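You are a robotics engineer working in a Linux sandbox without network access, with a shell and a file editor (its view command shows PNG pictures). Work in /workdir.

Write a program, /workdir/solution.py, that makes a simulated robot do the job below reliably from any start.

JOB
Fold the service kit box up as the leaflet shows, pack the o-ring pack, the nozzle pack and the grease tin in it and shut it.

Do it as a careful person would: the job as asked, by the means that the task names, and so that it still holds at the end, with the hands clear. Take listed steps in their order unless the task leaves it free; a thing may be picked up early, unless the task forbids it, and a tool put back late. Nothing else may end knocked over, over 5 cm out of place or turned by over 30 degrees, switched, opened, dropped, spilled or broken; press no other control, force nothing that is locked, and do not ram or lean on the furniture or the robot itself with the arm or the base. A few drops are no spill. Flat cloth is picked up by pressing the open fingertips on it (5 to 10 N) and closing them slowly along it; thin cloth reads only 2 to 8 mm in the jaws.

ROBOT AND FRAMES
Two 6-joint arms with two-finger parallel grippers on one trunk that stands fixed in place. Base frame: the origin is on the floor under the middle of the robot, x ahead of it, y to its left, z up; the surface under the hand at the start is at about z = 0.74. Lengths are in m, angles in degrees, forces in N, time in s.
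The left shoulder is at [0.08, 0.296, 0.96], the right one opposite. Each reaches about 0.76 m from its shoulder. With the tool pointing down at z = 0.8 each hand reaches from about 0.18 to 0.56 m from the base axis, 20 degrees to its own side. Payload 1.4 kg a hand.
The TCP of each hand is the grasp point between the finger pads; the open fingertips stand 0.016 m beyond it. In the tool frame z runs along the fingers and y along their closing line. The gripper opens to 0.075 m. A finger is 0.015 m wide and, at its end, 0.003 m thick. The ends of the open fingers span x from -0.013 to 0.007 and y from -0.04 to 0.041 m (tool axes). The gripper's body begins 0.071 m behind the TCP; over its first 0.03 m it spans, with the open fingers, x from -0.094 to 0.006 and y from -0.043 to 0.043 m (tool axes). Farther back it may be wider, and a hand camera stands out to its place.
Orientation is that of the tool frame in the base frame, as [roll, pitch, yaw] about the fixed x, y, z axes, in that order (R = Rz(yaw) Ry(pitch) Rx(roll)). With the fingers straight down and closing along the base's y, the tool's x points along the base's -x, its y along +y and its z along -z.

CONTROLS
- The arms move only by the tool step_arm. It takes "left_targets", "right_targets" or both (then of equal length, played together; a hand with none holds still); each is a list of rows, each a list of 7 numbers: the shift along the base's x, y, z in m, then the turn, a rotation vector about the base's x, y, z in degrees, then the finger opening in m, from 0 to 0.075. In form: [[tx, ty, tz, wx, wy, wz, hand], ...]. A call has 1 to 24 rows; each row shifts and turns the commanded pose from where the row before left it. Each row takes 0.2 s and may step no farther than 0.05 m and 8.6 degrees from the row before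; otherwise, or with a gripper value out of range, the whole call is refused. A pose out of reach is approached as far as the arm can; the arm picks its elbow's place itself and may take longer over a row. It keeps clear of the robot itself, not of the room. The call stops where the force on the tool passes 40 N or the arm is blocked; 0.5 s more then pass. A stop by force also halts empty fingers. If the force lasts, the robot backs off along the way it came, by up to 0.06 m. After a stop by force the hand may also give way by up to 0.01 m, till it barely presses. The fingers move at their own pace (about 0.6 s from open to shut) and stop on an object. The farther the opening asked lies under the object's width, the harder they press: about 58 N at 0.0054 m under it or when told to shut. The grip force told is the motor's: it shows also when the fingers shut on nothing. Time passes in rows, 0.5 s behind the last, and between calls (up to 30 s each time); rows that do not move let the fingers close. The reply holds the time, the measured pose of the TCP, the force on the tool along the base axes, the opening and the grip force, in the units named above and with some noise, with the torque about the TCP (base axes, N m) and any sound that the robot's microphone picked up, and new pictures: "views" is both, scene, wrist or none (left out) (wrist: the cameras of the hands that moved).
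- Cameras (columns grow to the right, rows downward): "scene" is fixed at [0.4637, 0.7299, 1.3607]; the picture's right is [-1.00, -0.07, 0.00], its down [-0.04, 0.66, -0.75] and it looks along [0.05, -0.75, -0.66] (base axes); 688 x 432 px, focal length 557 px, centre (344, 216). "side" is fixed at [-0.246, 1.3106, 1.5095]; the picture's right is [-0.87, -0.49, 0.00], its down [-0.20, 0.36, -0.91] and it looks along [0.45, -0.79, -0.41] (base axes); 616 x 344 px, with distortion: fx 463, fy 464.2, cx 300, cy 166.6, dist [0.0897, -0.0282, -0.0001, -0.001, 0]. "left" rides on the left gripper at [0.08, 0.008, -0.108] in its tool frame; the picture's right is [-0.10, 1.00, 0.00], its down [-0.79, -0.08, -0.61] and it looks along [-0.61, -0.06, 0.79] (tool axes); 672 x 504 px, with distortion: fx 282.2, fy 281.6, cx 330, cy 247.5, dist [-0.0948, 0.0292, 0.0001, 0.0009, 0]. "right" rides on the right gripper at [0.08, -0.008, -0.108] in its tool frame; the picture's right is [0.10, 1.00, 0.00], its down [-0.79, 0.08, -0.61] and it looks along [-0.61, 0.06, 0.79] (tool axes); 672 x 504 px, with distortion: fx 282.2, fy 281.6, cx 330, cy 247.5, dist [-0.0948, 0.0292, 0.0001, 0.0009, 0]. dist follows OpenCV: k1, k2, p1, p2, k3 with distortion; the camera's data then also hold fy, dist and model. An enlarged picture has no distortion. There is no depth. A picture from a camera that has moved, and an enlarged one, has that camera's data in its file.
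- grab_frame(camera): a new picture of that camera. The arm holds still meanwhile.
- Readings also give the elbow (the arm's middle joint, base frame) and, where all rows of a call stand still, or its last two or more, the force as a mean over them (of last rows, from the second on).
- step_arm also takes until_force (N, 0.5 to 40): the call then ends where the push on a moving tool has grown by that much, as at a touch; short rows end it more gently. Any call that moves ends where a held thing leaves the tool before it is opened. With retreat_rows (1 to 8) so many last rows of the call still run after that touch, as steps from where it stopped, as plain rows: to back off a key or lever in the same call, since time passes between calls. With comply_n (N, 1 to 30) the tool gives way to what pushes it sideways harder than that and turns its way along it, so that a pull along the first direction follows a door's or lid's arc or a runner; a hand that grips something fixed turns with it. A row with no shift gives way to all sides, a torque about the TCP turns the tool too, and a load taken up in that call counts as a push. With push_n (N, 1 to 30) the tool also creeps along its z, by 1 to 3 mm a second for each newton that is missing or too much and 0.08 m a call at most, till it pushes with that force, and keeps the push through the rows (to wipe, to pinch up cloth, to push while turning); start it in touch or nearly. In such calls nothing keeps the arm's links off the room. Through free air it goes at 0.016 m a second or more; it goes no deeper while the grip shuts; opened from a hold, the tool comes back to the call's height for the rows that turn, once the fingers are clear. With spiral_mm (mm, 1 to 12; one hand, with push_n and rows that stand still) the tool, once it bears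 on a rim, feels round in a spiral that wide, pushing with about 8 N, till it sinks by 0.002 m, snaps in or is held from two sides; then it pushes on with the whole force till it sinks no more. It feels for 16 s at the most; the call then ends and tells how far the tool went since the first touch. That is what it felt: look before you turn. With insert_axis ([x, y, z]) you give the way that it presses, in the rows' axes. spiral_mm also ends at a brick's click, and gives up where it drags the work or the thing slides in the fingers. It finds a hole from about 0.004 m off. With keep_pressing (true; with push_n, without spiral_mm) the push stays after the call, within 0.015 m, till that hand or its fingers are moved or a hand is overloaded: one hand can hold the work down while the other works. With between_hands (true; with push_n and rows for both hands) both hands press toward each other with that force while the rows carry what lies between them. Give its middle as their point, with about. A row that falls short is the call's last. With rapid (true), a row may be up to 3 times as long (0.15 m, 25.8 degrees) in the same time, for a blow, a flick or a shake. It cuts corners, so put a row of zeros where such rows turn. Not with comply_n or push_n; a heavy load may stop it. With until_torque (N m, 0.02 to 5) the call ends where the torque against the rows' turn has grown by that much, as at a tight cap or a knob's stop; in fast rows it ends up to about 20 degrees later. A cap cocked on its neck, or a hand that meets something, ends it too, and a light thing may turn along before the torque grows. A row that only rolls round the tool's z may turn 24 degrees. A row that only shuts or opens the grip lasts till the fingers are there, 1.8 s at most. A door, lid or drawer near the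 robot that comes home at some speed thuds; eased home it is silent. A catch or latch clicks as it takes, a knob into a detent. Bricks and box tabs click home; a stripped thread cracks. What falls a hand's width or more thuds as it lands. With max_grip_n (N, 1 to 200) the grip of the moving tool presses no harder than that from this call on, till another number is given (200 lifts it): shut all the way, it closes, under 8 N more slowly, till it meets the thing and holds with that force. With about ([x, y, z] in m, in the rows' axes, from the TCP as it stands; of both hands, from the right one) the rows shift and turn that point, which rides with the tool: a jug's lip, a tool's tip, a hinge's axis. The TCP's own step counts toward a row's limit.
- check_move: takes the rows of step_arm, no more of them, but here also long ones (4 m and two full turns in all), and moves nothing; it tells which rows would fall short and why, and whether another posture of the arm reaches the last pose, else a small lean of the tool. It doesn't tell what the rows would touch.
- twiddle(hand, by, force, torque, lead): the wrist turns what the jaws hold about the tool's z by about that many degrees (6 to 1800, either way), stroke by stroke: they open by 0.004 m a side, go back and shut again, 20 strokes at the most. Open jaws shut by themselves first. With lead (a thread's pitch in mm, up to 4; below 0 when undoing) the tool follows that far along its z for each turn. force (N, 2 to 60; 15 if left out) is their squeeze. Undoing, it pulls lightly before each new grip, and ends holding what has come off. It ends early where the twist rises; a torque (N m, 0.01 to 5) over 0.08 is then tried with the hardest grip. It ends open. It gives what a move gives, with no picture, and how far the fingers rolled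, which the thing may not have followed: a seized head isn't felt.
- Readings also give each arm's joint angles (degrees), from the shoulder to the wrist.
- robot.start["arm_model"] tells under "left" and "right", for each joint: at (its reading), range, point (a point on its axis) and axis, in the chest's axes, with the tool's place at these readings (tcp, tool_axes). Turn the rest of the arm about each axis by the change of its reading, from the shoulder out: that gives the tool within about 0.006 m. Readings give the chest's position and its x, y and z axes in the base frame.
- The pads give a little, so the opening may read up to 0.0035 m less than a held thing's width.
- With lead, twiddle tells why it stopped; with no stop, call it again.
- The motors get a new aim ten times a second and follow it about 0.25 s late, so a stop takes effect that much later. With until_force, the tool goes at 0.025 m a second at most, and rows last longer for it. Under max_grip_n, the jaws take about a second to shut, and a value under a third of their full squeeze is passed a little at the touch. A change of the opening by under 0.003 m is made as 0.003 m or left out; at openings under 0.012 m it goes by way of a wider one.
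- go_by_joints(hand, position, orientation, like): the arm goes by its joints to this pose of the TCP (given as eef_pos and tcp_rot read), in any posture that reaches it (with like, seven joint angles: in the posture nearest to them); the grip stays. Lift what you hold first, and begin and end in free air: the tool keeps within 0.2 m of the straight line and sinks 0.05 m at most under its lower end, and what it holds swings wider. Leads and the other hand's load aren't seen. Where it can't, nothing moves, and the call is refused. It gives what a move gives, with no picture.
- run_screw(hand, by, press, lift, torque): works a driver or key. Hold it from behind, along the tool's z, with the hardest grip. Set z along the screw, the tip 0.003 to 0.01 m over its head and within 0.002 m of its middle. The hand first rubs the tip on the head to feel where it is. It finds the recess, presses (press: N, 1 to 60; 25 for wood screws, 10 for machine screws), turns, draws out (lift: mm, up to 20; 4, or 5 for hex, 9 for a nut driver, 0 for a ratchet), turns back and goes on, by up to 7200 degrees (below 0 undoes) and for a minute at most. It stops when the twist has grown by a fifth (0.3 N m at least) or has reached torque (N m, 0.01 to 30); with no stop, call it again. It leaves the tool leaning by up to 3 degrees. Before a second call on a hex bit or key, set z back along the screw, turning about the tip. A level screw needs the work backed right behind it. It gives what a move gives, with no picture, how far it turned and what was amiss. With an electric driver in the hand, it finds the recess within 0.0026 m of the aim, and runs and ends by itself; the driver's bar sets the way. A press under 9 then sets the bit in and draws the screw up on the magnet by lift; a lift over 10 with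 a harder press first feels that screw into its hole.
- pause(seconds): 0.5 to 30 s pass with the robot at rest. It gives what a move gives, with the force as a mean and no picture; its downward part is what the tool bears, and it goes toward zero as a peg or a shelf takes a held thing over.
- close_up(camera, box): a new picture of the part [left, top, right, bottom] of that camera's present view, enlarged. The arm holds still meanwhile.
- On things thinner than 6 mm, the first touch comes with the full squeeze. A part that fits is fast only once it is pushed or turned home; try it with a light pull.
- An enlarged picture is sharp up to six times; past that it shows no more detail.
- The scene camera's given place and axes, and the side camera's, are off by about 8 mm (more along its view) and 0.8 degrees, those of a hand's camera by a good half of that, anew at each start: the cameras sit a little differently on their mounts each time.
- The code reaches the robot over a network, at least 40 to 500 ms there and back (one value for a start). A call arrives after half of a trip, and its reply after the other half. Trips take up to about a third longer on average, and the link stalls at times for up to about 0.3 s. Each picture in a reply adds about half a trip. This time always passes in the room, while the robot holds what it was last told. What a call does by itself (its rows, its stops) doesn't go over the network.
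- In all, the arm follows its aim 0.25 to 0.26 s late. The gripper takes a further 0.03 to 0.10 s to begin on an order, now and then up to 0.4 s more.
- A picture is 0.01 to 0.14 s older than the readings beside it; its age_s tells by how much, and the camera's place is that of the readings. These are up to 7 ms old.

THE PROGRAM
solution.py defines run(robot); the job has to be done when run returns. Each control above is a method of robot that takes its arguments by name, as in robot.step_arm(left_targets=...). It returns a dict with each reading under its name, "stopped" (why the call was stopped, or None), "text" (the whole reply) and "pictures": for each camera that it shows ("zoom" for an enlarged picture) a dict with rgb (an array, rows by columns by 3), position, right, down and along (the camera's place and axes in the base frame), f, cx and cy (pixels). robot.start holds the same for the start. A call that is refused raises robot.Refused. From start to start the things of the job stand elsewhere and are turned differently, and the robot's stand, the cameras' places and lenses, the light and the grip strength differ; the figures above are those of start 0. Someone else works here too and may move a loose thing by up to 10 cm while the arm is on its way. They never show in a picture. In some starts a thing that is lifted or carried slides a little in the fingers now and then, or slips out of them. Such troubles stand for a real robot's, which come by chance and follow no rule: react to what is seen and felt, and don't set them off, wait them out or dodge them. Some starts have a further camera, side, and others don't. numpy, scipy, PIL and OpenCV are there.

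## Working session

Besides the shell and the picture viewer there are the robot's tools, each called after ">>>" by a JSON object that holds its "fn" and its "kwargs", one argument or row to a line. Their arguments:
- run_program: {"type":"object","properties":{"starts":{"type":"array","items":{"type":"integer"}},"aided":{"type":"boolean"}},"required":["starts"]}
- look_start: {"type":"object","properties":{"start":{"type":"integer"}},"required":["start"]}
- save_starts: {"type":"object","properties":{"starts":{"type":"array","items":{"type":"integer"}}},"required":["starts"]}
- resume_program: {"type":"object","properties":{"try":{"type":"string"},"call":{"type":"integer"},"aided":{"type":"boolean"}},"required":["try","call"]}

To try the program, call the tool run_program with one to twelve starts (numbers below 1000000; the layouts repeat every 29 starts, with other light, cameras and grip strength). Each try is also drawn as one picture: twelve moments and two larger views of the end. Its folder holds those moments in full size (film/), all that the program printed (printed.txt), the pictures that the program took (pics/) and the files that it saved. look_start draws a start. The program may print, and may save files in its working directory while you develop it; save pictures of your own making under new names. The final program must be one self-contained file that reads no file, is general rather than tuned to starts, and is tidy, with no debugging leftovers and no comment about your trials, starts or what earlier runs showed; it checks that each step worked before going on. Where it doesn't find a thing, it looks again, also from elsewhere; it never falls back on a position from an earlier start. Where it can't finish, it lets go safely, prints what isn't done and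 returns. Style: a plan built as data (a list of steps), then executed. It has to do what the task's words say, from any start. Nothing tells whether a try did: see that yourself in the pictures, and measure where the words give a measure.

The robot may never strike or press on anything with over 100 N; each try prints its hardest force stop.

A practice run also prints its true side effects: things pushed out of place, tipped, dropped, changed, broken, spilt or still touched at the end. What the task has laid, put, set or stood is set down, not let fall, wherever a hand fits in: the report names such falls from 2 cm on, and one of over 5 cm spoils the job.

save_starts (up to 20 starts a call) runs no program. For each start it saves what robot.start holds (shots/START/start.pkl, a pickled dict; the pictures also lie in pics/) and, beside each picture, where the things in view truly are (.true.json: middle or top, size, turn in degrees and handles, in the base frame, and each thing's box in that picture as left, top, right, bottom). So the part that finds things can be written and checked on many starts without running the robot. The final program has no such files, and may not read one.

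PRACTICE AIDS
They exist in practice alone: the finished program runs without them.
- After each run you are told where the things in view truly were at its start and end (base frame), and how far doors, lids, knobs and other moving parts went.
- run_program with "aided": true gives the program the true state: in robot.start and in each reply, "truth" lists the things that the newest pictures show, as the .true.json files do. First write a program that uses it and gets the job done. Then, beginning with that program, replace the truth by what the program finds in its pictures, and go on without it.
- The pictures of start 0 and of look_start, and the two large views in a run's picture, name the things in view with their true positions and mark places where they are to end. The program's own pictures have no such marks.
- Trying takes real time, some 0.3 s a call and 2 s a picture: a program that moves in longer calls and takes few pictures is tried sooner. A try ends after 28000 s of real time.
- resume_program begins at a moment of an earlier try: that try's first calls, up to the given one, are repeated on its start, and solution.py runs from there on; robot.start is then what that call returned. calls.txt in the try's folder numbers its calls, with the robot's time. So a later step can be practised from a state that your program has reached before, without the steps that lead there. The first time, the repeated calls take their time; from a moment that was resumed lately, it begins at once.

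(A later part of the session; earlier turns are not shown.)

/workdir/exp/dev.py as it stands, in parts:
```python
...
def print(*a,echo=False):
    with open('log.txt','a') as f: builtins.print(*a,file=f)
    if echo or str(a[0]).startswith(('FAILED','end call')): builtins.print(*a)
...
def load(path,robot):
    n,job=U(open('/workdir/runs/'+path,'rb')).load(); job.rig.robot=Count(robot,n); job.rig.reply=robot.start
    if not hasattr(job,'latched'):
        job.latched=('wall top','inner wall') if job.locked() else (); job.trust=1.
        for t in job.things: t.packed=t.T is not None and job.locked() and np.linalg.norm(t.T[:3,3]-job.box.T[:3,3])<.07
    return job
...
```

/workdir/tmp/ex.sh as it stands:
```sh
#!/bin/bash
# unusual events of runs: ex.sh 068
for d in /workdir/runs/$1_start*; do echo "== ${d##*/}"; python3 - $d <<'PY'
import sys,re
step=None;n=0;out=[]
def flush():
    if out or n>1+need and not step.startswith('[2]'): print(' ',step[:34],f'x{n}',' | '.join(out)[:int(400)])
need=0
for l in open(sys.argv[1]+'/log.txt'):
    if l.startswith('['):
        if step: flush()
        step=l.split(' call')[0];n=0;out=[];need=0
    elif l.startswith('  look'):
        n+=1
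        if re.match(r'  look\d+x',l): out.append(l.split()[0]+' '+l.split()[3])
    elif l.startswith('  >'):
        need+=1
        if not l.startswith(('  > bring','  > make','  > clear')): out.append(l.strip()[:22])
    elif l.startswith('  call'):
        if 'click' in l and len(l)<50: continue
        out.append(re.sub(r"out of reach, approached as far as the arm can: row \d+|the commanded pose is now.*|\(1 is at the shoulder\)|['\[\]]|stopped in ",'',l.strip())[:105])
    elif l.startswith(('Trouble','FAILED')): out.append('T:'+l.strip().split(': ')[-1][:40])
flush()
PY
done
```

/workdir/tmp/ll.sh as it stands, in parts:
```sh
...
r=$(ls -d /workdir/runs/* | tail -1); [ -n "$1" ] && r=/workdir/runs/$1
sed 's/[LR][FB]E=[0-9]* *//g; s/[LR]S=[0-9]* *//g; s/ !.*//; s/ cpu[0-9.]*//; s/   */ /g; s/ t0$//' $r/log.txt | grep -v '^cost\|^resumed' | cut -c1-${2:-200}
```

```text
truly, at the start (base frame, m): service kit box middle [0.285, -0.025, 0.741], turned -79.0 degrees; o-ring pack middle [0.301, 0.166, 0.749], turned 97.0 degrees; service kit box inside top [0.287, -0.025, 0.743], turned -79.0 degrees; nozzle pack middle [0.486, -0.18, 0.749], turned -114.0 degrees; grease tin middle [0.37, -0.257, 0.749], turned -2.0 degrees; service kit box left back ear middle [0.354, 0.099, 0.741], turned to 0.0 degrees (shut 90.0, open 0.0); service kit box left side middle [0.265, 0.082, 0.741], turned to 0.0 degrees (shut 90.0, open 0.0); service kit box back wall middle [0.376, -0.007, 0.741], turned to -0.0 degrees (shut 90.0, open 0.0); service kit box left lid wing middle [0.444, 0.107, 0.741], turned to 0.0 degrees (shut 90.0, open 0.0); service kit box left front ear middle [0.172, 0.064, 0.741], turned to -0.0 degrees (shut 90.0, open 0.0); service kit box lid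 middle [0.46, 0.009, 0.741], turned to -0.0 degrees (shut 90.0, open 0.0); service kit box front wall middle [0.195, -0.043, 0.741], turned to -0.0 degrees (shut 90.0, open 0.0); service kit box right side middle [0.306, -0.132, 0.741], turned to 0.0 degrees (shut 90.0, open 0.0); service kit box wall top middle [0.17, -0.048, 0.741], turned to -0.0 degrees (shut 90.0, open 0.0); service kit box right front ear middle [0.214, -0.15, 0.741], turned to -0.0 degrees (shut 90.0, open 0.0); service kit box right back ear middle [0.396, -0.114, 0.741], turned to 0.0 degrees (shut 90.0, open 0.0)
truly, at the end (base frame, m): service kit box middle [0.352, 0.035, 0.741], turned -178.0 degrees; o-ring pack middle [0.379, 0.061, 0.752], turned -179.0 degrees; service kit box inside top [0.352, 0.033, 0.743], turned -178.0 degrees; nozzle pack middle [0.377, 0.006, 0.752], turned -178.0 degrees; grease tin middle [0.304, 0.03, 0.752], turned -1.0 degrees; service kit box wall top middle [0.35, 0.101, 0.787], turned to 82.3 degrees (shut 90.0, open 0.0); service kit box right front ear middle [0.291, 0.099, 0.764], turned to 89.6 degrees (shut 90.0, open 0.0); service kit box front wall middle [0.349, 0.104, 0.764], turned to 89.4 degrees (shut 90.0, open 0.0); service kit box inner wall middle [0.35, 0.097, 0.765], turned to 96.7 degrees (shut 90.0, open 0.0); service kit box lid flap middle [0.35, 0.092, 0.765], turned to 85.5 degrees (shut 90.0, open 0.0); service kit box left front ear middle [0.408, 0.102, 0.764], turned to 89.6 degrees (shut 90.0, open 0.0); service kit box right back ear middle [0.292, -0.033, 0.764], turned to 89.4 degrees (shut 90.0, open 0.0); service kit box right side middle [0.265, 0.032, 0.764], turned to 89.5 degrees (shut 90.0, open 0.0); service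 kit box right lid wing middle [0.269, 0.027, 0.768], turned to 88.1 degrees (shut 90.0, open 0.0); service kit box lid middle [0.352, 0.028, 0.785], turned to 94.1 degrees (shut 90.0, open 0.0); service kit box back wall middle [0.354, -0.035, 0.764], turned to 87.3 degrees (shut 90.0, open 0.0)
truly, parts that move: service kit box left back ear turns from 90 (shut) to 0 (open) degrees: 0 at the start, -6.9 to 151 on the way, 89.4 at the end; service kit box left side turns from 90 (shut) to 0 (open) degrees: 0 at the start, -0.1 to 139.4 on the way, 88.9 at the end; service kit box back wall turns from 90 (shut) to 0 (open) degrees: -0 at the start, -0.8 to 90.6 on the way, 87.3 at the end; service kit box left lid wing turns from 90 (shut) to 0 (open) degrees: 0 at the start, 0 to 148.1 on the way, 87.6 at the end; service kit box left front ear turns from 90 (shut) to 0 (open) degrees: -0 at the start, -6.7 to 155.5 on the way, 89.6 at the end; service kit box lid turns from 90 (shut) to 0 (open) degrees: -0 at the start, -0.6 to 94.1 on the way, 94.1 at the end; service kit box front wall turns from 90 (shut) to 0 (open) degrees: -0 at the start, -0 to 90.7 on the way, 89.4 at the end; service kit box right side turns from 90 (shut) to 0 (open) degrees: 0 at the start, -0.1 to 139.2 on the way, 89.5 at the end
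end call 762 real1870

start 42: the program ran to its end; ended at 1744 s after 807 calls; force stops 0; side effects: none; picture: runs/094_start42/film.png
truly, at the start (base frame, m): service kit box middle [0.378, -0.095, 0.741], turned -67.0 degrees; o-ring pack middle [0.3, 0.073, 0.749], turned 3.0 degrees; service kit box inside top [0.379, -0.094, 0.743], turned -67.0 degrees; nozzle pack middle [0.654, -0.296, 0.749], turned -116.0 degrees; grease tin middle [0.498, -0.255, 0.749], turned -84.0 degrees; service kit box right front ear middle [0.334, -0.232, 0.741], turned to -0.0 degrees (shut 90.0, open 0.0); service kit box left front ear middle [0.248, -0.032, 0.741], turned to -0.0 degrees (shut 90.0, open 0.0); service kit box left side middle [0.334, 0.006, 0.741], turned to 0.0 degrees (shut 90.0, open 0.0); service kit box inner wall middle [0.246, -0.151, 0.741], turned to 0.0 degrees (shut 90.0, open 0.0); service kit box wall top middle [0.27, -0.141, 0.741], turned to -0.0 degrees (shut 90.0, open 0.0); service kit box front wall middle [0.293, -0.131, 0.741], turned to -0.0 degrees (shut 90.0, open 0.0); service kit box right side middle [0.421, -0.195, 0.741], turned to 0.0 degrees (shut 90.0, open 0.0); service kit box left back ear middle [0.418, 0.042, 0.741], turned to 0.0 degrees (shut 90.0, open 0.0); service kit box back wall middle [0.462, -0.058, 0.741], turned to -0.0 degrees (shut 90.0, open 0.0); service kit box right back ear middle [0.505, -0.158, 0.741], turned to 0.0 degrees (shut 90.0, open 0.0); service kit box left lid wing middle [0.505, 0.068, 0.741], turned to 0.0 degrees (shut 90.0, open 0.0)
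truly, at the end (base frame, m): service kit box middle [0.364, 0.036, 0.741], turned -178.0 degrees; o-ring pack middle [0.394, 0.062, 0.752], turned 1.0 degrees; service kit box inside top [0.364, 0.034, 0.743], turned -178.0 degrees; nozzle pack middle [0.392, 0.008, 0.752], turned -178.0 degrees; grease tin middle [0.318, 0.031, 0.752], turned -29.0 degrees; service kit box wall top middle [0.362, 0.102, 0.787], turned to 89.5 degrees (shut 90.0, open 0.0); service kit box right front ear middle [0.304, 0.1, 0.764], turned to 89.6 degrees (shut 90.0, open 0.0); service kit box front wall middle [0.362, 0.105, 0.764], turned to 89.3 degrees (shut 90.0, open 0.0); service kit box inner wall middle [0.362, 0.098, 0.764], turned to 89.6 degrees (shut 90.0, open 0.0); service kit box lid flap middle [0.362, 0.094, 0.764], turned to 85.0 degrees (shut 90.0, open 0.0); service kit box left front ear middle [0.42, 0.103, 0.764], turned to 89.6 degrees (shut 90.0, open 0.0); service kit box right back ear middle [0.304, -0.032, 0.764], turned to 89.4 degrees (shut 90.0, open 0.0); service kit box right side middle [0.277, 0.033, 0.764], turned to 89.6 degrees (shut 90.0, open 0.0); service kit box right lid wing middle [0.281, 0.029, 0.767], turned to 87.9 degrees (shut 90.0, open 0.0); service kit box lid middle [0.364, 0.029, 0.784], turned to 94.6 degrees (shut 90.0, open 0.0); service kit box back wall middle [0.366, -0.034, 0.764], turned to 87.3 degrees (shut 90.0, open 0.0)
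truly, parts that move: service kit box right front ear turns from 90 (shut) to 0 (open) degrees: -0 at the start, -8 to 154.7 on the way, 89.6 at the end; service kit box left front ear turns from 90 (shut) to 0 (open) degrees: -0 at the start, -6.5 to 156.9 on the way, 89.6 at the end; service kit box left side turns from 90 (shut) to 0 (open) degrees: 0 at the start, -0.1 to 139 on the way, 89.1 at the end; service kit box inner wall turns from 90 (shut) to 0 (open) degrees: 0 at the start, -0.9 to 109.4 on the way, 89.6 at the end; service kit box wall top turns from 90 (shut) to 0 (open) degrees: -0 at the start, -1.3 to 109.9 on the way, 89.5 at the end; service kit box front wall turns from 90 (shut) to 0 (open) degrees: -0 at the start, -0 to 90.7 on the way, 89.3 at the end; service kit box right side turns from 90 (shut) to 0 (open) degrees: 0 at the start, -0.1 to 140.1 on the way, 89.6 at the end; service kit box left back ear turns from 90 (shut) to 0 (open) degrees: 0 at the start, -6.7 to 151.6 on the way, 89.4 at the end
end call 806 real2120

start 45: the program ran to its end; ended at 1580 s after 810 calls; force stops 0; side effects: none; picture: runs/094_start45/film.png
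truly, at the start (base frame, m): service kit box middle [0.456, -0.035, 0.741], turned -66.0 degrees; o-ring pack middle [0.359, 0.193, 0.749], turned 9.0 degrees; service kit box inside top [0.457, -0.035, 0.743], turned -66.0 degrees; nozzle pack middle [0.393, -0.253, 0.749], turned 35.0 degrees; grease tin middle [0.518, -0.24, 0.749], turned 90.0 degrees; service kit box left front ear middle [0.326, 0.026, 0.741], turned to -0.0 degrees (shut 90.0, open 0.0); service kit box left side middle [0.412, 0.064, 0.741], turned to 0.0 degrees (shut 90.0, open 0.0); service kit box inner wall middle [0.325, -0.093, 0.741], turned to 0.0 degrees (shut 90.0, open 0.0); service kit box wall top middle [0.348, -0.083, 0.741], turned to -0.0 degrees (shut 90.0, open 0.0); service kit box front wall middle [0.372, -0.073, 0.741], turned to -0.0 degrees (shut 90.0, open 0.0); service kit box right front ear middle [0.414, -0.173, 0.741], turned to -0.0 degrees (shut 90.0, open 0.0); service kit box left back ear middle [0.495, 0.101, 0.741], turned to 0.0 degrees (shut 90.0, open 0.0); service kit box right side middle [0.5, -0.135, 0.741], turned to 0.0 degrees (shut 90.0, open 0.0); service kit box back wall middle [0.54, 0.002, 0.741], turned to -0.0 degrees (shut 90.0, open 0.0); service kit box left lid wing middle [0.581, 0.128, 0.741], turned to 0.0 degrees (shut 90.0, open 0.0); service kit box right back ear middle [0.583, -0.098, 0.741], turned to 0.0 degrees (shut 90.0, open 0.0)
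truly, at the end (base frame, m): service kit box middle [0.365, 0.031, 0.741], turned -178.0 degrees; o-ring pack middle [0.389, 0.058, 0.752], turned 1.0 degrees; service kit box inside top [0.365, 0.029, 0.743], turned -178.0 degrees; nozzle pack middle [0.391, 0.003, 0.752], turned 1.0 degrees; grease tin middle [0.321, 0.028, 0.752], turned 77.0 degrees; service kit box wall top middle [0.363, 0.097, 0.787], turned to 81.9 degrees (shut 90.0, open 0.0); service kit box right front ear middle [0.305, 0.095, 0.764], turned to 89.6 degrees (shut 90.0, open 0.0); service kit box front wall middle [0.363, 0.1, 0.764], turned to 89.4 degrees (shut 90.0, open 0.0); service kit box inner wall middle [0.363, 0.093, 0.765], turned to 97.1 degrees (shut 90.0, open 0.0); service kit box lid flap middle [0.363, 0.089, 0.765], turned to 85.6 degrees (shut 90.0, open 0.0); service kit box left front ear middle [0.421, 0.099, 0.764], turned to 89.6 degrees (shut 90.0, open 0.0); service kit box right back ear middle [0.306, -0.037, 0.764], turned to 89.4 degrees (shut 90.0, open 0.0); service kit box right side middle [0.278, 0.028, 0.764], turned to 89.6 degrees (shut 90.0, open 0.0); service kit box right lid wing middle [0.283, 0.024, 0.768], turned to 87.7 degrees (shut 90.0, open 0.0); service kit box lid middle [0.365, 0.024, 0.785], turned to 94.0 degrees (shut 90.0, open 0.0); service kit box back wall middle [0.367, -0.039, 0.764], turned to 87.3 degrees (shut 90.0, open 0.0)
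truly, parts that move: service kit box left front ear turns from 90 (shut) to 0 (open) degrees: -0 at the start, -6.7 to 156.7 on the way, 89.6 at the end; service kit box left side turns from 90 (shut) to 0 (open) degrees: 0 at the start, -0.1 to 139.2 on the way, 89.6 at the end; service kit box inner wall turns from 90 (shut) to 0 (open) degrees: 0 at the start, -1.2 to 108 on the way, 97.1 at the end; service kit box wall top turns from 90 (shut) to 0 (open) degrees: -0 at the start, -1.6 to 98.1 on the way, 81.9 at the end; service kit box front wall turns from 90 (shut) to 0 (open) degrees: -0 at the start, -0.1 to 90.8 on the way, 89.4 at the end; service kit box right front ear turns from 90 (shut) to 0 (open) degrees: -0 at the start, -7.7 to 155.2 on the way, 89.6 at the end; service kit box left back ear turns from 90 (shut) to 0 (open) degrees: 0 at the start, -6.8 to 152.1 on the way, 89.4 at the end; service kit box right side turns from 90 (shut) to 0 (open) degrees: 0 at the start, -0.1 to 139.9 on the way, 89.6 at the end
end call 807 real2080

start 46: the program ran to its end; ended at 1665 s after 774 calls; force stops 0; side effects: none; picture: runs/094_start46/film.png
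truly, at the start (base frame, m): service kit box middle [0.289, 0.004, 0.741], turned -76.0 degrees; o-ring pack middle [0.425, 0.3, 0.749], turned -10.0 degrees; service kit box inside top [0.29, 0.004, 0.743], turned -76.0 degrees; nozzle pack middle [0.481, -0.155, 0.749], turned 37.0 degrees; grease tin middle [0.331, -0.24, 0.749], turned -154.0 degrees; service kit box right side middle [0.314, -0.102, 0.741], turned to 0.0 degrees (shut 90.0, open 0.0); service kit box right front ear middle [0.223, -0.124, 0.741], turned to -0.0 degrees (shut 90.0, open 0.0); service kit box left side middle [0.263, 0.11, 0.741], turned to 0.0 degrees (shut 90.0, open 0.0); service kit box right back ear middle [0.403, -0.081, 0.741], turned to 0.0 degrees (shut 90.0, open 0.0); service kit box left front ear middle [0.171, 0.088, 0.741], turned to -0.0 degrees (shut 90.0, open 0.0); service kit box left back ear middle [0.352, 0.131, 0.741], turned to 0.0 degrees (shut 90.0, open 0.0); service kit box front wall middle [0.199, -0.018, 0.741], turned to -0.0 degrees (shut 90.0, open 0.0); service kit box wall top middle [0.174, -0.024, 0.741], turned to -0.0 degrees (shut 90.0, open 0.0); service kit box back wall middle [0.378, 0.026, 0.741], turned to -0.0 degrees (shut 90.0, open 0.0); service kit box inner wall middle [0.149, -0.03, 0.741], turned to -0.0 degrees (shut 90.0, open 0.0); service kit box right lid wing middle [0.488, -0.05, 0.741], turned to 0.0 degrees (shut 90.0, open 0.0)
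truly, at the end (base frame, m): service kit box middle [0.36, 0.035, 0.741], turned -179.0 degrees; o-ring pack middle [0.389, 0.06, 0.752], turned 1.0 degrees; service kit box inside top [0.36, 0.034, 0.743], turned -179.0 degrees; nozzle pack middle [0.386, 0.007, 0.752], turned 2.0 degrees; grease tin middle [0.31, 0.032, 0.752], turned -153.0 degrees; service kit box wall top middle [0.358, 0.102, 0.787], turned to 83.4 degrees (shut 90.0, open 0.0); service kit box right front ear middle [0.3, 0.1, 0.764], turned to 89.6 degrees (shut 90.0, open 0.0); service kit box front wall middle [0.358, 0.105, 0.764], turned to 89.4 degrees (shut 90.0, open 0.0); service kit box inner wall middle [0.358, 0.098, 0.765], turned to 95.7 degrees (shut 90.0, open 0.0); service kit box lid flap middle [0.358, 0.093, 0.764], turned to 85.0 degrees (shut 90.0, open 0.0); service kit box left front ear middle [0.416, 0.103, 0.764], turned to 89.6 degrees (shut 90.0, open 0.0); service kit box right back ear middle [0.3, -0.032, 0.764], turned to 89.4 degrees (shut 90.0, open 0.0); service kit box right side middle [0.273, 0.033, 0.764], turned to 89.6 degrees (shut 90.0, open 0.0); service kit box right lid wing middle [0.277, 0.029, 0.767], turned to 87.8 degrees (shut 90.0, open 0.0); service kit box back wall middle [0.361, -0.035, 0.764], turned to 87.3 degrees (shut 90.0, open 0.0); service kit box lid middle [0.36, 0.028, 0.784], turned to 94.6 degrees (shut 90.0, open 0.0)
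truly, parts that move: service kit box right side turns from 90 (shut) to 0 (open) degrees: 0 at the start, -0.1 to 140.1 on the way, 89.6 at the end; service kit box right front ear turns from 90 (shut) to 0 (open) degrees: -0 at the start, -8.1 to 157.1 on the way, 89.6 at the end; service kit box left side turns from 90 (shut) to 0 (open) degrees: 0 at the start, 0 to 139.4 on the way, 88.9 at the end; service kit box right back ear turns from 90 (shut) to 0 (open) degrees: 0 at the start, -8.4 to 152 on the way, 89.4 at the end; service kit box left front ear turns from 90 (shut) to 0 (open) degrees: -0 at the start, -6.7 to 157.1 on the way, 89.6 at the end; service kit box left back ear turns from 90 (shut) to 0 (open) degrees: 0 at the start, -7 to 151.1 on the way, 89.4 at the end; service kit box front wall turns from 90 (shut) to 0 (open) degrees: -0 at the start, -0 to 90.6 on the way, 89.4 at the end; service kit box wall top turns from 90 (shut) to 0 (open) degrees: -0 at the start, -1.2 to 98.8 on the way, 83.4 at the end
end call 771 real2161
```

```bash
cd /workdir; tmp/ex.sh 094 | grep -v "shut the box x1 look\|held thing left the tool; $" | cut -c1-260; for d in runs/094_start*; do echo ${d##*/} $(grep -B1 -E "^\[(5|7|14|15|16|19)\]" $d/log.txt | grep look | sed 's/.*box\[[^]]*\] [-0-9.]*//; s/ ||.*true:/ T/; s/!.*//; s/[LR][FB]E=[0-9]* *//g; s/$/;/' | sed '3,$s/[LR]S=[0-9]* *//g'); done
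```

```text
== 094_start0
  [19] pack the o-ring pack x2 call 705 "left hand  (row 1: the arm cant take that pose from this posture; short by 0.0 m and 3.0 degree
  [20] pack the nozzle pack x2 call 729 row 6 (right hand): the held thing left the tool;  | T:the held thing left the tool; the comman
== 094_start11
  [5] lift the left side x2 T:the right hand has missed the card
  [13] lift the front wall x2 
== 094_start12
  [15] lock the front wall x1 call 479 row 2 (left hand): the held thing left the tool;  | call 482 "left hand  (row 1: the arm cant take that pose from this posture; short by 0.0 m and 4.0 degree
== 094_start19
  [15] lock the front wall x1 call 471 row 3 (left hand): the held thing left the tool;  | call 476 row 2 (left hand): the held thing left the tool;  | look513x2 trust0.84
  [17] fold the right wing x2 call 577 "right hand  (row 1: the arm cant take that pose from this posture; short by 0.0 m and 3.0 degre
  [20] pack the nozzle pack x1 call 691 "right hand  (row 1: the arm cant take that pose from this posture; short by 0.0 m and 3.0 degre
== 094_start2
  [15] lock the front wall x1 look468x2 trust0.82
== 094_start33
== 094_start42
  [9] fold the left back ear in x2 call 294 "left hand  (row 1: the arm cant take that pose from this posture; short by 0.0 m and 3.0 degree
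  [15] lock the front wall x1 call 500 row 2 (left hand): the held thing left the tool;  | look544x3 trust0.81
  [19] pack the o-ring pack x2 look678x3 trust0.80
== 094_start45
== 094_start46
== 094_start5
  [5] lift the left side x2 T:the right hand has missed the card
== 094_start7
  [17] fold the right wing x2 call 569 "right hand  (row 1: the arm cant take that pose from this posture; short by 0.0 m and 3.0 degre
== 094_start8
  [5] lift the left side x2 T:the right hand has missed the card
  [15] lock the front wall x1 call 464 row 2 (left hand): the held thing left the tool;  | look504x2 trust0.86
  [17] fold the right wing x2 call 575 "right hand  (row 1: the arm cant take that pose from this posture; short by 0.0 m and 3.0 degre
094_start0 RS=13 T ; LS=12 RS=83 T ; FW=13 T ; FW=20 WT=55 T ; FW=91 WT=87 IW=93 T WT=82 IW=97 ; FW=90 WT=85 IW=93 BW=34 T=58 LW=88 RW=88 T WT=79 IW=100 ;
094_start11 RS=16 T ; LS=12 RS=83 T ; FW=15 T ; FW=15 WT=61 T IW=1 ; FW=90 WT=87 IW=93 T WT=84 IW=96 ; FW=90 WT=84 IW=93 BW=34 T=59 LW=87 RW=88 T ;
094_start12 RS=12 T ; LS=11 RS=83 T ; FW=13 T ; FW=12 WT=65 T ; FW=90 WT=87 IW=93 T ; FW=89 WT=86 IW=92 BW=32 T=59 LW=88 RW=88 T IW=95;
094_start19 RS=14 T ; LS=12 RS=83 T ; FW=15 T ; FW=14 WT=66 T ; FW=91 WT=87 IW=93 T ; FW=90 WT=86 IW=93 BW=33 T=58 LW=87 RW=87 T ;
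094_start2 RS=14 T ; LS=11 RS=83 T ; FW=15 T ; FW=12 WT=67 T IW=1; FW=91 WT=87 IW=93 T ; FW=89 WT=88 IW=93 BW=34 T=59 LW=87 RW=88 T ;
094_start33 RS=16 T ; LS=12 RS=83 T ; FW=14 T ; FW=18 WT=60 T ; FW=89 WT=87 IW=93 T WT=84 ; FW=89 WT=87 IW=93 BW=33 T=58 LW=87 RW=88 T WT=82 IW=97 ;
094_start42 RS=8 T ; LS=11 RS=83 T ; FW=15 T ; FW=12 WT=65 T ; FW=95 WT=87 IW=93 T FW=89 ; FW=90 WT=87 IW=93 BW=34 T=57 LW=87 RW=88 T ;
094_start45 RS=11 T ; LS=12 RS=83 T ; FW=14 T ; FW=16 WT=59 T WT=56 ; FW=89 WT=87 IW=93 T WT=82 IW=97 ; FW=90 WT=85 IW=93 BW=32 T=59 LW=87 RW=88 T WT=81 IW=98 ;
094_start46 RS=14 T ; LS=11 RS=83 T ; FW=15 T ; FW=18 WT=57 T IW=1 ; FW=91 WT=87 IW=93 T WT=82 IW=97 ; FW=90 WT=84 IW=93 BW=31 T=58 LW=86 RW=88 T WT=82 IW=97 ;
094_start5 RS=14 T ; LS=12 RS=83 T ; FW=13 T ; FW=12 WT=65 T ; FW=91 WT=87 IW=93 T ; FW=89 WT=89 IW=93 BW=33 T=58 LW=87 RW=88 T ;
094_start7 RS=11 T ; LS=11 RS=83 T ; FW=16 T ; FW=12 WT=66 T ; FW=90 WT=86 IW=93 T WT=83 IW=96 ; FW=90 WT=84 IW=92 BW=32 T=58 LW=87 RW=88 T ;
094_start8 RS=15 T ; LS=11 RS=83 T ; FW=13 T ; FW=13 WT=64 T ; FW=90 WT=87 IW=93 T ; FW=90 WT=87 IW=93 BW=32 T=59 LW=87 RW=88 T ;
```

```bash
cd /workdir/tmp; cat > g4.py <<'E'
import pickle,glob,numpy as np,collections
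np.set_printoptions(precision=2,suppress=True,linewidth=200)
G=collections.defaultdict(list); D={}
for d in sorted(glob.glob('/workdir/runs/094_start*'),key=lambda s:int(s.split('start')[-1])):
    M,g=pickle.load(open(d+'/moves.pkl','rb')); D[d.split('start')[-1]]=M
    for n,a,b,o,op in g:
        if o==0: G[a,b].append(op*1000)
for k,v in G.items(): print(k,len(v),np.percentile(v,[0,10,50,100]))
def free(m):
    n=m['names']; return not m['push'].any() and (n[1] in('reach','approach','survey') or n[0]=='park')
print('per start/hand: friction and sag residual per joint (deg), rms before/after')
for s,M in D.items():
    for h in ('left','right'):
        X=[m for m in M if m['hand']==h and free(m)]
        f=[];g=[];b=[];a=[]
        for j in range(6):
            r=np.array([(np.degrees(m['qa']-m['q']-m['lead'])[j],m['side'][j]) for m in X if (m['q']-m['q0'])[j]*m['side'][j]>np.radians(.1)])
            p,n=np.median(r[r[:,1]>0,0]),np.median(r[r[:,1]<0,0]); f.append((p-n)/2); g.append((p+n)/2)
            b.append(np.abs(r[:,0]).mean()); a.append(np.abs(r[:,0]-np.where(r[:,1]>0,p,n)).mean())
        print(s.rjust(2),h[0],len(X),'f',np.array(f),'g',np.array(g),'b',np.array(b),'a',np.array(a))
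E
python3 g4.py
```

```text
('pick', 'set_aside') 31 [35.4 35.6 43.7 45.5]
('pinch', 'take_flap') 39 [0.  1.9 2.1 2.2]
('set_side', 'lift_left_side') 12 [1.9  1.91 2.05 2.2 ]
('set_side', 'stand_side') 12 [1.9  1.91 2.1  2.2 ]
('crease_ear', 'fold_ear') 48 [1.9 2.  2.1 2.3]
('pinch', 'take_side') 12 [1.9  1.91 2.1  2.2 ]
('roll_front', 'attempt') 12 [2.2 2.2 2.3 2.4]
('press_front', 'lock_front') 96 [ 8.4  8.5  9.2 19.4]
('grip_front', 'shift_tray') 48 [8.6 8.6 8.7 8.9]
('grip_front', 'steady_tray') 36 [8.6 8.6 8.7 8.9]
('pinch', 'take_wing') 24 [1.8 1.9 2.1 2.2]
('pinch', 'bend_tuck') 12 [1.9  1.91 2.   2.1 ]
('pick', 'pack') 37 [35.3 35.5 43.7 45.5]
('back_off', 'withdraw') 3 [0. 0. 0. 0.]
per start/hand: friction and sag residual per joint (deg), rms before/after
 0 l 215 f [ 0.06 -0.05 -0.12  0.1  -0.06 -0.1 ] g [-0.09 -0.24  0.16  0.04 -0.08 -0.08] b [0.23 0.39 0.41 0.32 0.14 0.22] a [0.2  0.32 0.39 0.31 0.12 0.2 ]
 0 r 196 f [-0.01 -0.09 -0.02 -0.   -0.06 -0.04] g [-0.08 -0.08 -0.05  0.11 -0.04 -0.05] b [0.19 0.36 0.43 0.31 0.13 0.21] a [0.18 0.34 0.43 0.3  0.11 0.2 ]
 2 l 166 f [-0.09 -0.11 -0.1  -0.01  0.01 -0.01] g [ 0.09 -0.07  0.04 -0.   -0.06  0.07] b [0.16 0.24 0.25 0.24 0.18 0.14] a [0.12 0.2  0.24 0.24 0.17 0.13]
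 2 r 142 f [-0.05 -0.14 -0.05 -0.01 -0.08 -0.1 ] g [-0.11  0.01 -0.13  0.06 -0.02 -0.09] b [0.17 0.24 0.3  0.24 0.14 0.19] a [0.14 0.22 0.28 0.24 0.12 0.16]
 5 l 184 f [-0.   -0.16 -0.02  0.15 -0.1  -0.05] g [-0.03  0.18 -0.18  0.03 -0.04 -0.03] b [0.15 0.3  0.32 0.32 0.15 0.17] a [0.15 0.27 0.27 0.29 0.12 0.17]
 5 r 186 f [-0.01 -0.05 -0.03  0.19 -0.12 -0.13] g [-0.1  -0.05 -0.19  0.07 -0.03 -0.04] b [0.19 0.25 0.37 0.33 0.17 0.21] a [0.17 0.24 0.34 0.28 0.13 0.16]
 7 l 187 f [-0.05 -0.14 -0.06 -0.06 -0.09 -0.07] g [-0.01  0.18 -0.15 -0.02 -0.02 -0.02] b [0.15 0.32 0.35 0.25 0.14 0.19] a [0.14 0.29 0.32 0.25 0.12 0.18]
 7 r 166 f [-0.04 -0.19 -0.12  0.05 -0.22 -0.16] g [-0.08  0.02 -0.07  0.06 -0.05 -0.04] b [0.2  0.29 0.31 0.28 0.24 0.24] a [0.19 0.25 0.29 0.27 0.14 0.2 ]
 8 l 196 f [-0.11 -0.14  0.02  0.31 -0.16 -0.08] g [-0.03 -0.05 -0.07  0.12  0.    0.04] b [0.16 0.27 0.27 0.37 0.2  0.15] a [0.13 0.22 0.26 0.29 0.14 0.13]
 8 r 154 f [ 0.   -0.08 -0.08  0.12 -0.14 -0.18] g [ 0.04 -0.04 -0.08  0.01 -0.01  0.04] b [0.13 0.24 0.29 0.28 0.18 0.21] a [0.12 0.22 0.27 0.26 0.14 0.14]
11 l 204 f [-0.08 -0.24  0.06  0.01  0.03 -0.1 ] g [-0.01  0.16 -0.15  0.1   0.01  0.01] b [0.21 0.35 0.43 0.29 0.16 0.24] a [0.2  0.32 0.41 0.28 0.15 0.22]
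11 r 198 f [-0.03 -0.03 -0.    0.14 -0.18 -0.25] g [-0.04  0.04 -0.23  0.02 -0.    0.  ] b [0.2  0.29 0.45 0.33 0.21 0.29] a [0.19 0.29 0.39 0.3  0.14 0.18]
12 l 206 f [-0.09 -0.2  -0.06  0.06 -0.06 -0.1 ] g [-0.    0.05 -0.21  0.1   0.03 -0.04] b [0.15 0.3  0.5  0.37 0.14 0.16] a [0.13 0.24 0.46 0.36 0.13 0.14]
12 r 162 f [-0.09 -0.07 -0.11  0.3  -0.07 -0.19] g [-0.02 -0.12  0.09 -0.05 -0.03 -0.01] b [0.14 0.28 0.36 0.43 0.14 0.21] a [0.11 0.26 0.35 0.31 0.13 0.13]
19 l 164 f [-0.04 -0.2   0.02  0.04 -0.03 -0.06] g [-0.04 -0.15  0.16 -0.07  0.01 -0.03] b [0.16 0.35 0.38 0.28 0.13 0.19] a [0.15 0.27 0.35 0.27 0.12 0.18]
19 r 165 f [-0.1  -0.16  0.05  0.04 -0.18 -0.21] g [ 0.03  0.04 -0.15 -0.05 -0.03  0.06] b [0.22 0.29 0.3  0.32 0.21 0.28] a [0.19 0.26 0.27 0.32 0.13 0.2 ]
33 l 183 f [-0.05 -0.16 -0.03 -0.07 -0.09 -0.16] g [ 0.02  0.12 -0.04 -0.14 -0.01  0.02] b [0.2  0.32 0.41 0.33 0.16 0.24] a [0.19 0.3  0.4  0.3  0.14 0.2 ]
33 r 154 f [-0.07 -0.24  0.05  0.19 -0.   -0.11] g [ 0.    0.   -0.04 -0.01  0.01  0.01] b [0.2  0.38 0.4  0.37 0.14 0.23] a [0.19 0.34 0.4  0.34 0.14 0.21]
42 l 213 f [-0.09 -0.17 -0.04  0.15 -0.17 -0.11] g [-0.02  0.04 -0.06 -0.02 -0.01 -0.02] b [0.21 0.36 0.46 0.43 0.19 0.2 ] a [0.2  0.33 0.45 0.4  0.12 0.19]
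42 r 154 f [-0.04 -0.15  0.09 -0.05 -0.05 -0.02] g [-0.09  0.12 -0.21  0.02 -0.01 -0.07] b [0.22 0.35 0.44 0.32 0.14 0.23] a [0.2  0.32 0.4  0.32 0.14 0.22]
45 l 210 f [-0.   -0.14 -0.15 -0.01 -0.11 -0.21] g [ 0.    0.06 -0.17  0.03 -0.06  0.09] b [0.15 0.33 0.4  0.28 0.16 0.26] a [0.15 0.31 0.35 0.28 0.13 0.17]
45 r 173 f [-0.02 -0.18 -0.08  0.   -0.01 -0.2 ] g [-0.02  0.08 -0.07 -0.04 -0.01  0.  ] b [0.2  0.33 0.33 0.31 0.14 0.26] a [0.19 0.3  0.31 0.31 0.14 0.19]
46 l 183 f [ 0.01 -0.22 -0.05 -0.08 -0.18 -0.21] g [-0.    0.1  -0.14  0.02  0.01  0.01] b [0.13 0.3  0.29 0.22 0.2  0.23] a [0.13 0.24 0.26 0.21 0.12 0.15]
46 r 170 f [-0.01 -0.07 -0.14  0.07 -0.09 -0.04] g [-0.03 -0.16  0.12 -0.05 -0.03 -0.01] b [0.13 0.3  0.3  0.29 0.15 0.17] a [0.12 0.25 0.27 0.28 0.12 0.16]
```

```bash
cd /workdir && ls && wc -l src/*.py && cat build.sh && cat exp/dev.py
```

```text
__pycache__
build.sh
exp
pics
runs
shots
solution.py
src
start0
tmp
   59 src/body.py
   77 src/card.py
  206 src/find.py
  130 src/kin.py
  281 src/motion.py
  412 src/task.py
  279 src/track.py
   57 src/vision.py
  505 src/work.py
 2006 total
#!/bin/bash
cd /workdir; cat src/kin.py src/card.py src/vision.py src/motion.py src/body.py src/track.py src/find.py src/work.py src/task.py "$@" > solution.py; python3 -c "import runpy; runpy.run_path('solution.py')['run']" && echo built

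import pickle, os, time, traceback
np.set_printoptions(precision=1,suppress=True,linewidth=200)
def truth_angles(truth):
    out={}
    for t in truth:
        if 'now' in t and t['name'].startswith('service kit box '):
            n=t['name'][16:].replace('lid wing','wing')
            out[n if n in HINGES else 'tuck' if ('flap' in n or 'tuck' in n) else n]=t['now']
    return out
def truth_box(truth):
    T={t['name']:t for t in truth}; A=[];B=[]
    ref={'':(0,0),' left front ear':(-94.3,109),' right front ear':(-94.3,-109),' left side':(0,109.2),' right side':(0,-109.2),' inner wall':(-143.1,0),' front wall':(-91.9,0),' wall top':(-117.7,0),' back wall':(91.9,0),' left back ear':(91.1,109),' right back ear':(91.1,-109),' lid':(178.3,0),' left lid wing':(181.1,98.8),' right lid wing':(181.1,-98.8)}
    for k,p in ref.items():
        if 'service kit box'+k in T: A.append(complex(*p)/1000); B.append(complex(*T['service kit box'+k]['centre'][:2]))
    A,B=np.array(A),np.array(B); r=((B-B.mean())*np.conj(A-A.mean())).sum(); r/=abs(r); c=B.mean()-r*A.mean()
    return pose(rz(np.degrees(np.angle(r))),[c.real,c.imag,.74])
def overlay(view,box,name=None):
    im=np.ascontiguousarray(view.rgb[...,::-1]); k,P,u,n=visible_edges(view,box); ok=agreement([view],box)
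    im[view.hidden>0]=im[view.hidden>0]//2+np.uint8([60,0,0])
    for p,o in zip(u,ok): cv2.circle(im,(int(p[0]*16),int(p[1]*16)),16,(0,200,0) if o else (0,0,255),-1,cv2.LINE_AA,4)
    if name: cv2.imwrite(name,im)
    return im
def abbr(k): return ''.join(w[0] for w in k.split()).upper()
def short(a): return ' '.join(abbr(k)+f'={v:.0f}' for k,v in a.items() if abs(v)>2.5)
COST={}
import builtins
def print(*a,echo=False):
    with open('log.txt','a') as f: builtins.print(*a,file=f)
    if echo or str(a[0]).startswith(('FAILED','end call')): builtins.print(*a)
class Count:
    def __init__(s,robot,n=0): s.robot=robot; s.n=n; s.start=robot.start; s.Refused=robot.Refused; s.truth={}; s.fresh={}; s.t=0; s.note(robot.start)
    def note(s,r):
        s.t=r.get('time_s',s.t)
        if r.get('truth') and r.get('pictures'):
            s.truth|={t['name']:t for t in r['truth']}; s.fresh|={t['name']:t for t in r['truth']}
    def __getattr__(s,k):
        f=getattr(s.robot,k)
        def g(**kw):
            s.n+=1; t=time.time(); r=f(**kw); s.note(r); c=COST.setdefault(k,[0,0]); c[0]+=1; c[1]+=time.time()-t
            extra=[l[:200] for l in r['text'].split('\n') if not l.startswith(('time','left_','right_','chest','left joints','right joints')) and 'times; it has' not in l and l.strip() and l!='taken' and not l.startswith('stops so far')]
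            if extra: print('  call',s.n,extra)
            return r
        return g
def register_module():
    import sys,types
    m=types.ModuleType(__name__); m.__dict__.update(globals()); sys.modules[__name__]=m
def lean_view(v):
    v=copy.copy(v); v.rgb=cv2.imencode('.png',v.rgb)[1]; v.hidden=cv2.imencode('.png',v.hidden)[1]; v.white=None; v.tints=None; return v
def full_view(v,table=None):
    v=copy.copy(v); v.rgb=cv2.imdecode(v.rgb,1); v.hidden=cv2.imdecode(v.hidden,0); v.white=whiteness(v.rgb); return v
def save(name,job):
    register_module(); r=job.rig.robot; job.rig.robot=None; rep=job.rig.reply; job.rig.reply=None
    for t in job.tips.values():
        for v,_,_ in t: v.tints=v.white=v.rgb=v.hidden=None
    pickle.dump((r.n,job),open(f'ck_{name}.pkl','wb')); job.rig.robot=r; job.rig.reply=rep
class U(pickle.Unpickler):
    def find_class(s,m,n): return globals()[n] if n in globals() and not m.startswith(('numpy','scipy','builtins')) else super().find_class(m,n)
def load(path,robot):
    n,job=U(open('/workdir/runs/'+path,'rb')).load(); job.rig.robot=Count(robot,n); job.rig.reply=robot.start
    if not hasattr(job,'latched'):
        job.latched=('wall top','inner wall') if job.locked() else (); job.trust=1.
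        for t in job.things: t.packed=t.T is not None and job.locked() and np.linalg.norm(t.T[:3,3]-job.box.T[:3,3])<.07
    return job
def resumed(robot):
    if FROM: return FROM,int(FROM.split('_')[-1][:-4])
    """(checkpoint path, step) whose call time matches the start"""
    import glob
    found=[]
    for d in sorted(glob.glob('/workdir/runs/0[6-9]*')+glob.glob('/workdir/runs/1*'))[::-1]:
        if not os.path.exists(d+'/calls.txt'): continue
        for l in open(d+'/calls.txt'):
            w=l.split()
            if len(w)>2 and w[0].isdigit() and abs(float(w[1])-robot.start['time_s'])<6:
                for p in glob.glob(d+'/ck_*.pkl'):
                    n,job=U(open(p,'rb')).load()
                    if n==int(w[0]) and max(np.abs(a.chain.fk(a.q)[:3,3]-robot.start[h+'_eef_pos']).max() for h,a in job.arms.items())<.0015: found.append((p[14:],int(p.split('_')[-1][:-4])))
        if found: return min(found,key=lambda f:f[1])
def load_of(arm):
    qa=arm.chain.ik(arm.aim,arm.q); J=arm.chain.jacobian(arm.q)[1]
    tau=(qa-arm.q-arm.lead(arm.q,arm.side))*arm.STIFFNESS; w=1/(arm.FRICTION*arm.STIFFNESS)
    return np.linalg.lstsq(J[:3].T*w[:,None],tau*w,rcond=None)[0]
def true_place(job):
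    T=job.rig.robot.truth; b=T.get('service kit box')
    if not b: return None
    ax=[T[k]['axis'] for k in T if k.endswith(('front wall','back wall')) and k in job.rig.robot.fresh]
    yaw=np.degrees(np.arctan2(-ax[0][0],ax[0][1])) if ax and not b.get('tilt') else b['yaw']+90
    return np.array(b['centre']),(yaw-yaw_of(job.box.T)+90)%180-90,b.get('tilt')
def report(job,tag):
    r=job.rig.robot; b=job.box
    out=f'{tag} t{r.t:.0f} trust{share(getattr(b,"hits",np.zeros(0))):.2f} box{b.T[:2,3]*1000} {yaw_of(b.T):.1f} {short(b.angles)}'
    p=true_place(job)
    if p:
        ta=truth_angles(r.fresh.values())
        out+=f' || off{(p[0]-b.T[:3,3])[:2]*1000} {p[1]:.1f}'+(f' tilt{p[2]}' if p[2] else '')+' true: '+' '.join(f'{abbr(k)}={v:.0f}' for k,v in ta.items() if abs(v-b.angles[k])>2.5)
        for t in job.things:
            if t.T is not None and t.name in r.fresh:
                c=r.fresh[t.name]; e=(np.array(c['centre'])-t.T[:3,3])[:2]*1000-(p[0]-b.T[:3,3])[:2]*1000; y=0 if t.round else (c['yaw']-yaw_of(t.T)+90)%180-90
                if np.abs(e).max()>3.5 or abs(y)>4 or c.get('tilt'): out+=f' !{t.name[:3]}{e} {y:.0f} m{t.match:.2f} tilt{c.get("tilt")}'
    print(out)
def say(job,tag,h=None,finger=0,cam='scene'):
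    r=job.rig.robot; r.fresh={}; r.grab_frame(camera=cam); out='    '+tag
    if h:
        a=job.arms[h]; out+=f' {job.tip(h,finger)} F{job.frame[:3,:3].T@load_of(a)} o{a.opening*1000:.1f}'
    p=true_place(job); print(out,short(truth_angles(r.fresh.values())),f'box{(p[0]-job.box.T[:3,3])*1000} {p[1]:.0f} t{p[2]}' if p else '')
_follow=follow_card; _look=Job.look; _survey=Job.survey; _find=Thing.find
LOOKS=[]
def follow_card(views,box,before,creases):
    global VIEWS
    LOOKS.append(([lean_view(v) for v in views],copy.deepcopy(box),dict(before),dict(creases))); VIEWS=views; return _follow(views,box,before,creases)
def look(job,creases={}):
    r=job.rig.robot; r.fresh={}; LOOKS.clear(); t=time.process_time()
    try: _look(job,creases); views=VIEWS
    finally:
        register_module(); pickle.dump((LOOKS[:],list(r.fresh.values()),job.things,job.eyes.table),open(f'look_{r.n:04d}.pkl','wb'))
    cv2.imwrite(f'look_{r.n:04d}.jpg',np.hstack([cv2.resize(overlay(v,job.box),(600,int(600*v.size[1]/v.size[0])))[:376] for v in views]))
    report(job,f'  look{r.n}{"x"+str(len(LOOKS)) if len(LOOKS)>1 else ""} cpu{time.process_time()-t:.1f}'); return views
def survey(job,*a):
    try: _survey(job,*a)
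    finally: print('  survey',[len(v) for v in job.looks.values()],[len(v) for v in job.tips.values()],getattr(job,'misfits',np.zeros(0))*1000)
    report(job,'  surveyed')
def find(t,views,centre,reach):
    ok=_find(t,views,centre,reach)
    if len(views)==1 or reach>.2: print(f'    {t.name} m{t.match:.2f}',t.T[:3,3]*1000 if ok else None,f'{yaw_of(t.T):.0f}' if ok else '')
    return ok
_hold=Job.check_hold
def check_hold(job,hand):
    t=job.held[hand]; r=job.rig.robot; r.fresh={}; r.grab_frame(camera=hand); c=r.fresh.get(t.name); a=job.arms[hand]; p=true_place(job)
    if c: print(f'    held {t.name[:3]} o{a.opening*1000:.1f} at',(np.array(c['centre'])-apply(a.T,TIP)-(p[0]-job.box.T[:3,3] if p else 0))*1000,f'yaw{(c["yaw"]-yaw_of(a.T)+90)%180-90:.0f} tilt{c.get("tilt")}')
    _hold(job,hand)
Job.check_hold=check_hold; Job.look=look; Job.survey=survey; Thing.find=find
_first=first_to_do
def first_to_do(step):
    s=_first(step)
    if s is not step and not any(n is s or not n.done() for n in s.needs): print('  >',s.name)
    return s
UNTIL=FROM=None
MOVES=[]; _move=Rig.move; _grip=Rig.grip; GRIPS=[]
def rec_move(rig,paths,*a,**k):
    import sys
    b={h:(rig.arms[h].q.copy(),rig.arms[h].side.copy()) for h in paths}; _move(rig,paths,*a,**k)
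    f=sys._getframe(1); names=[]
    while f and len(names)<5: names.append(f.f_code.co_name); f=f.f_back
    for h in paths:
        m=rig.arms[h]; qa=m.chain.ik(m.aim,m.q); w=paths[h][-1]
        MOVES.append(dict(n=getattr(rig.robot,'n',0),hand=h,names=names,q=m.q.copy(),qa=qa,side=m.side.copy(),q0=b[h][0],side0=b[h][1],lead=m.lead(m.q,m.side),load=m.shoulder_load(m.q),push=m.push.copy(),grip=m.grip,opening=m.opening,err=apply(m.T,TIP)-apply(w.T,TIP),force=m.force))
def rec_grip(rig,h,o,**k):
    import sys
    _grip(rig,h,o,**k); GRIPS.append((getattr(rig.robot,'n',0),sys._getframe(1).f_code.co_name,sys._getframe(2).f_code.co_name,o,rig.arms[h].opening))
Rig.move=rec_move; Rig.grip=rec_grip
def run(robot):
    t0=time.time()
    if robot.start['time_s']>1: path,first=resumed(robot); job=load(path,robot); print('resumed',path,echo=True)
    else: job=Job(Count(robot)); first=0
    steps=plan(job)
    for k,step in list(enumerate(steps))[first:UNTIL]:
        save(k,job)
        if not step.done(): print(f'[{k}] {step.name} call {job.rig.robot.n} real{time.time()-t0:.0f}')
        try: carry_out(job,step)
        except job.rig.troubles as e: print('FAILED',step.name,e); break
    else: save(k+1,job); print('end call',job.rig.robot.n,f'real{time.time()-t0:.0f}')
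    pickle.dump((MOVES,GRIPS),open('moves.pkl','wb')); job.withdraw(); print('cost',{k:(n,round(t)) for k,(n,t) in COST.items()})
def snap(job,tag,cam='scene',hand=None,size=.05):
    r=job.rig.robot
    if hand: pts=apply(job.arms[hand].T,TIP)+block(*[(-1000,1000)]*3)*size
    else: pts=extent(job.box,size)
    v=job.eyes.take(cam,pts); cv2.imwrite(f's_{r.n:04d}_{tag}.jpg',v.rgb[...,::-1]); return v
```

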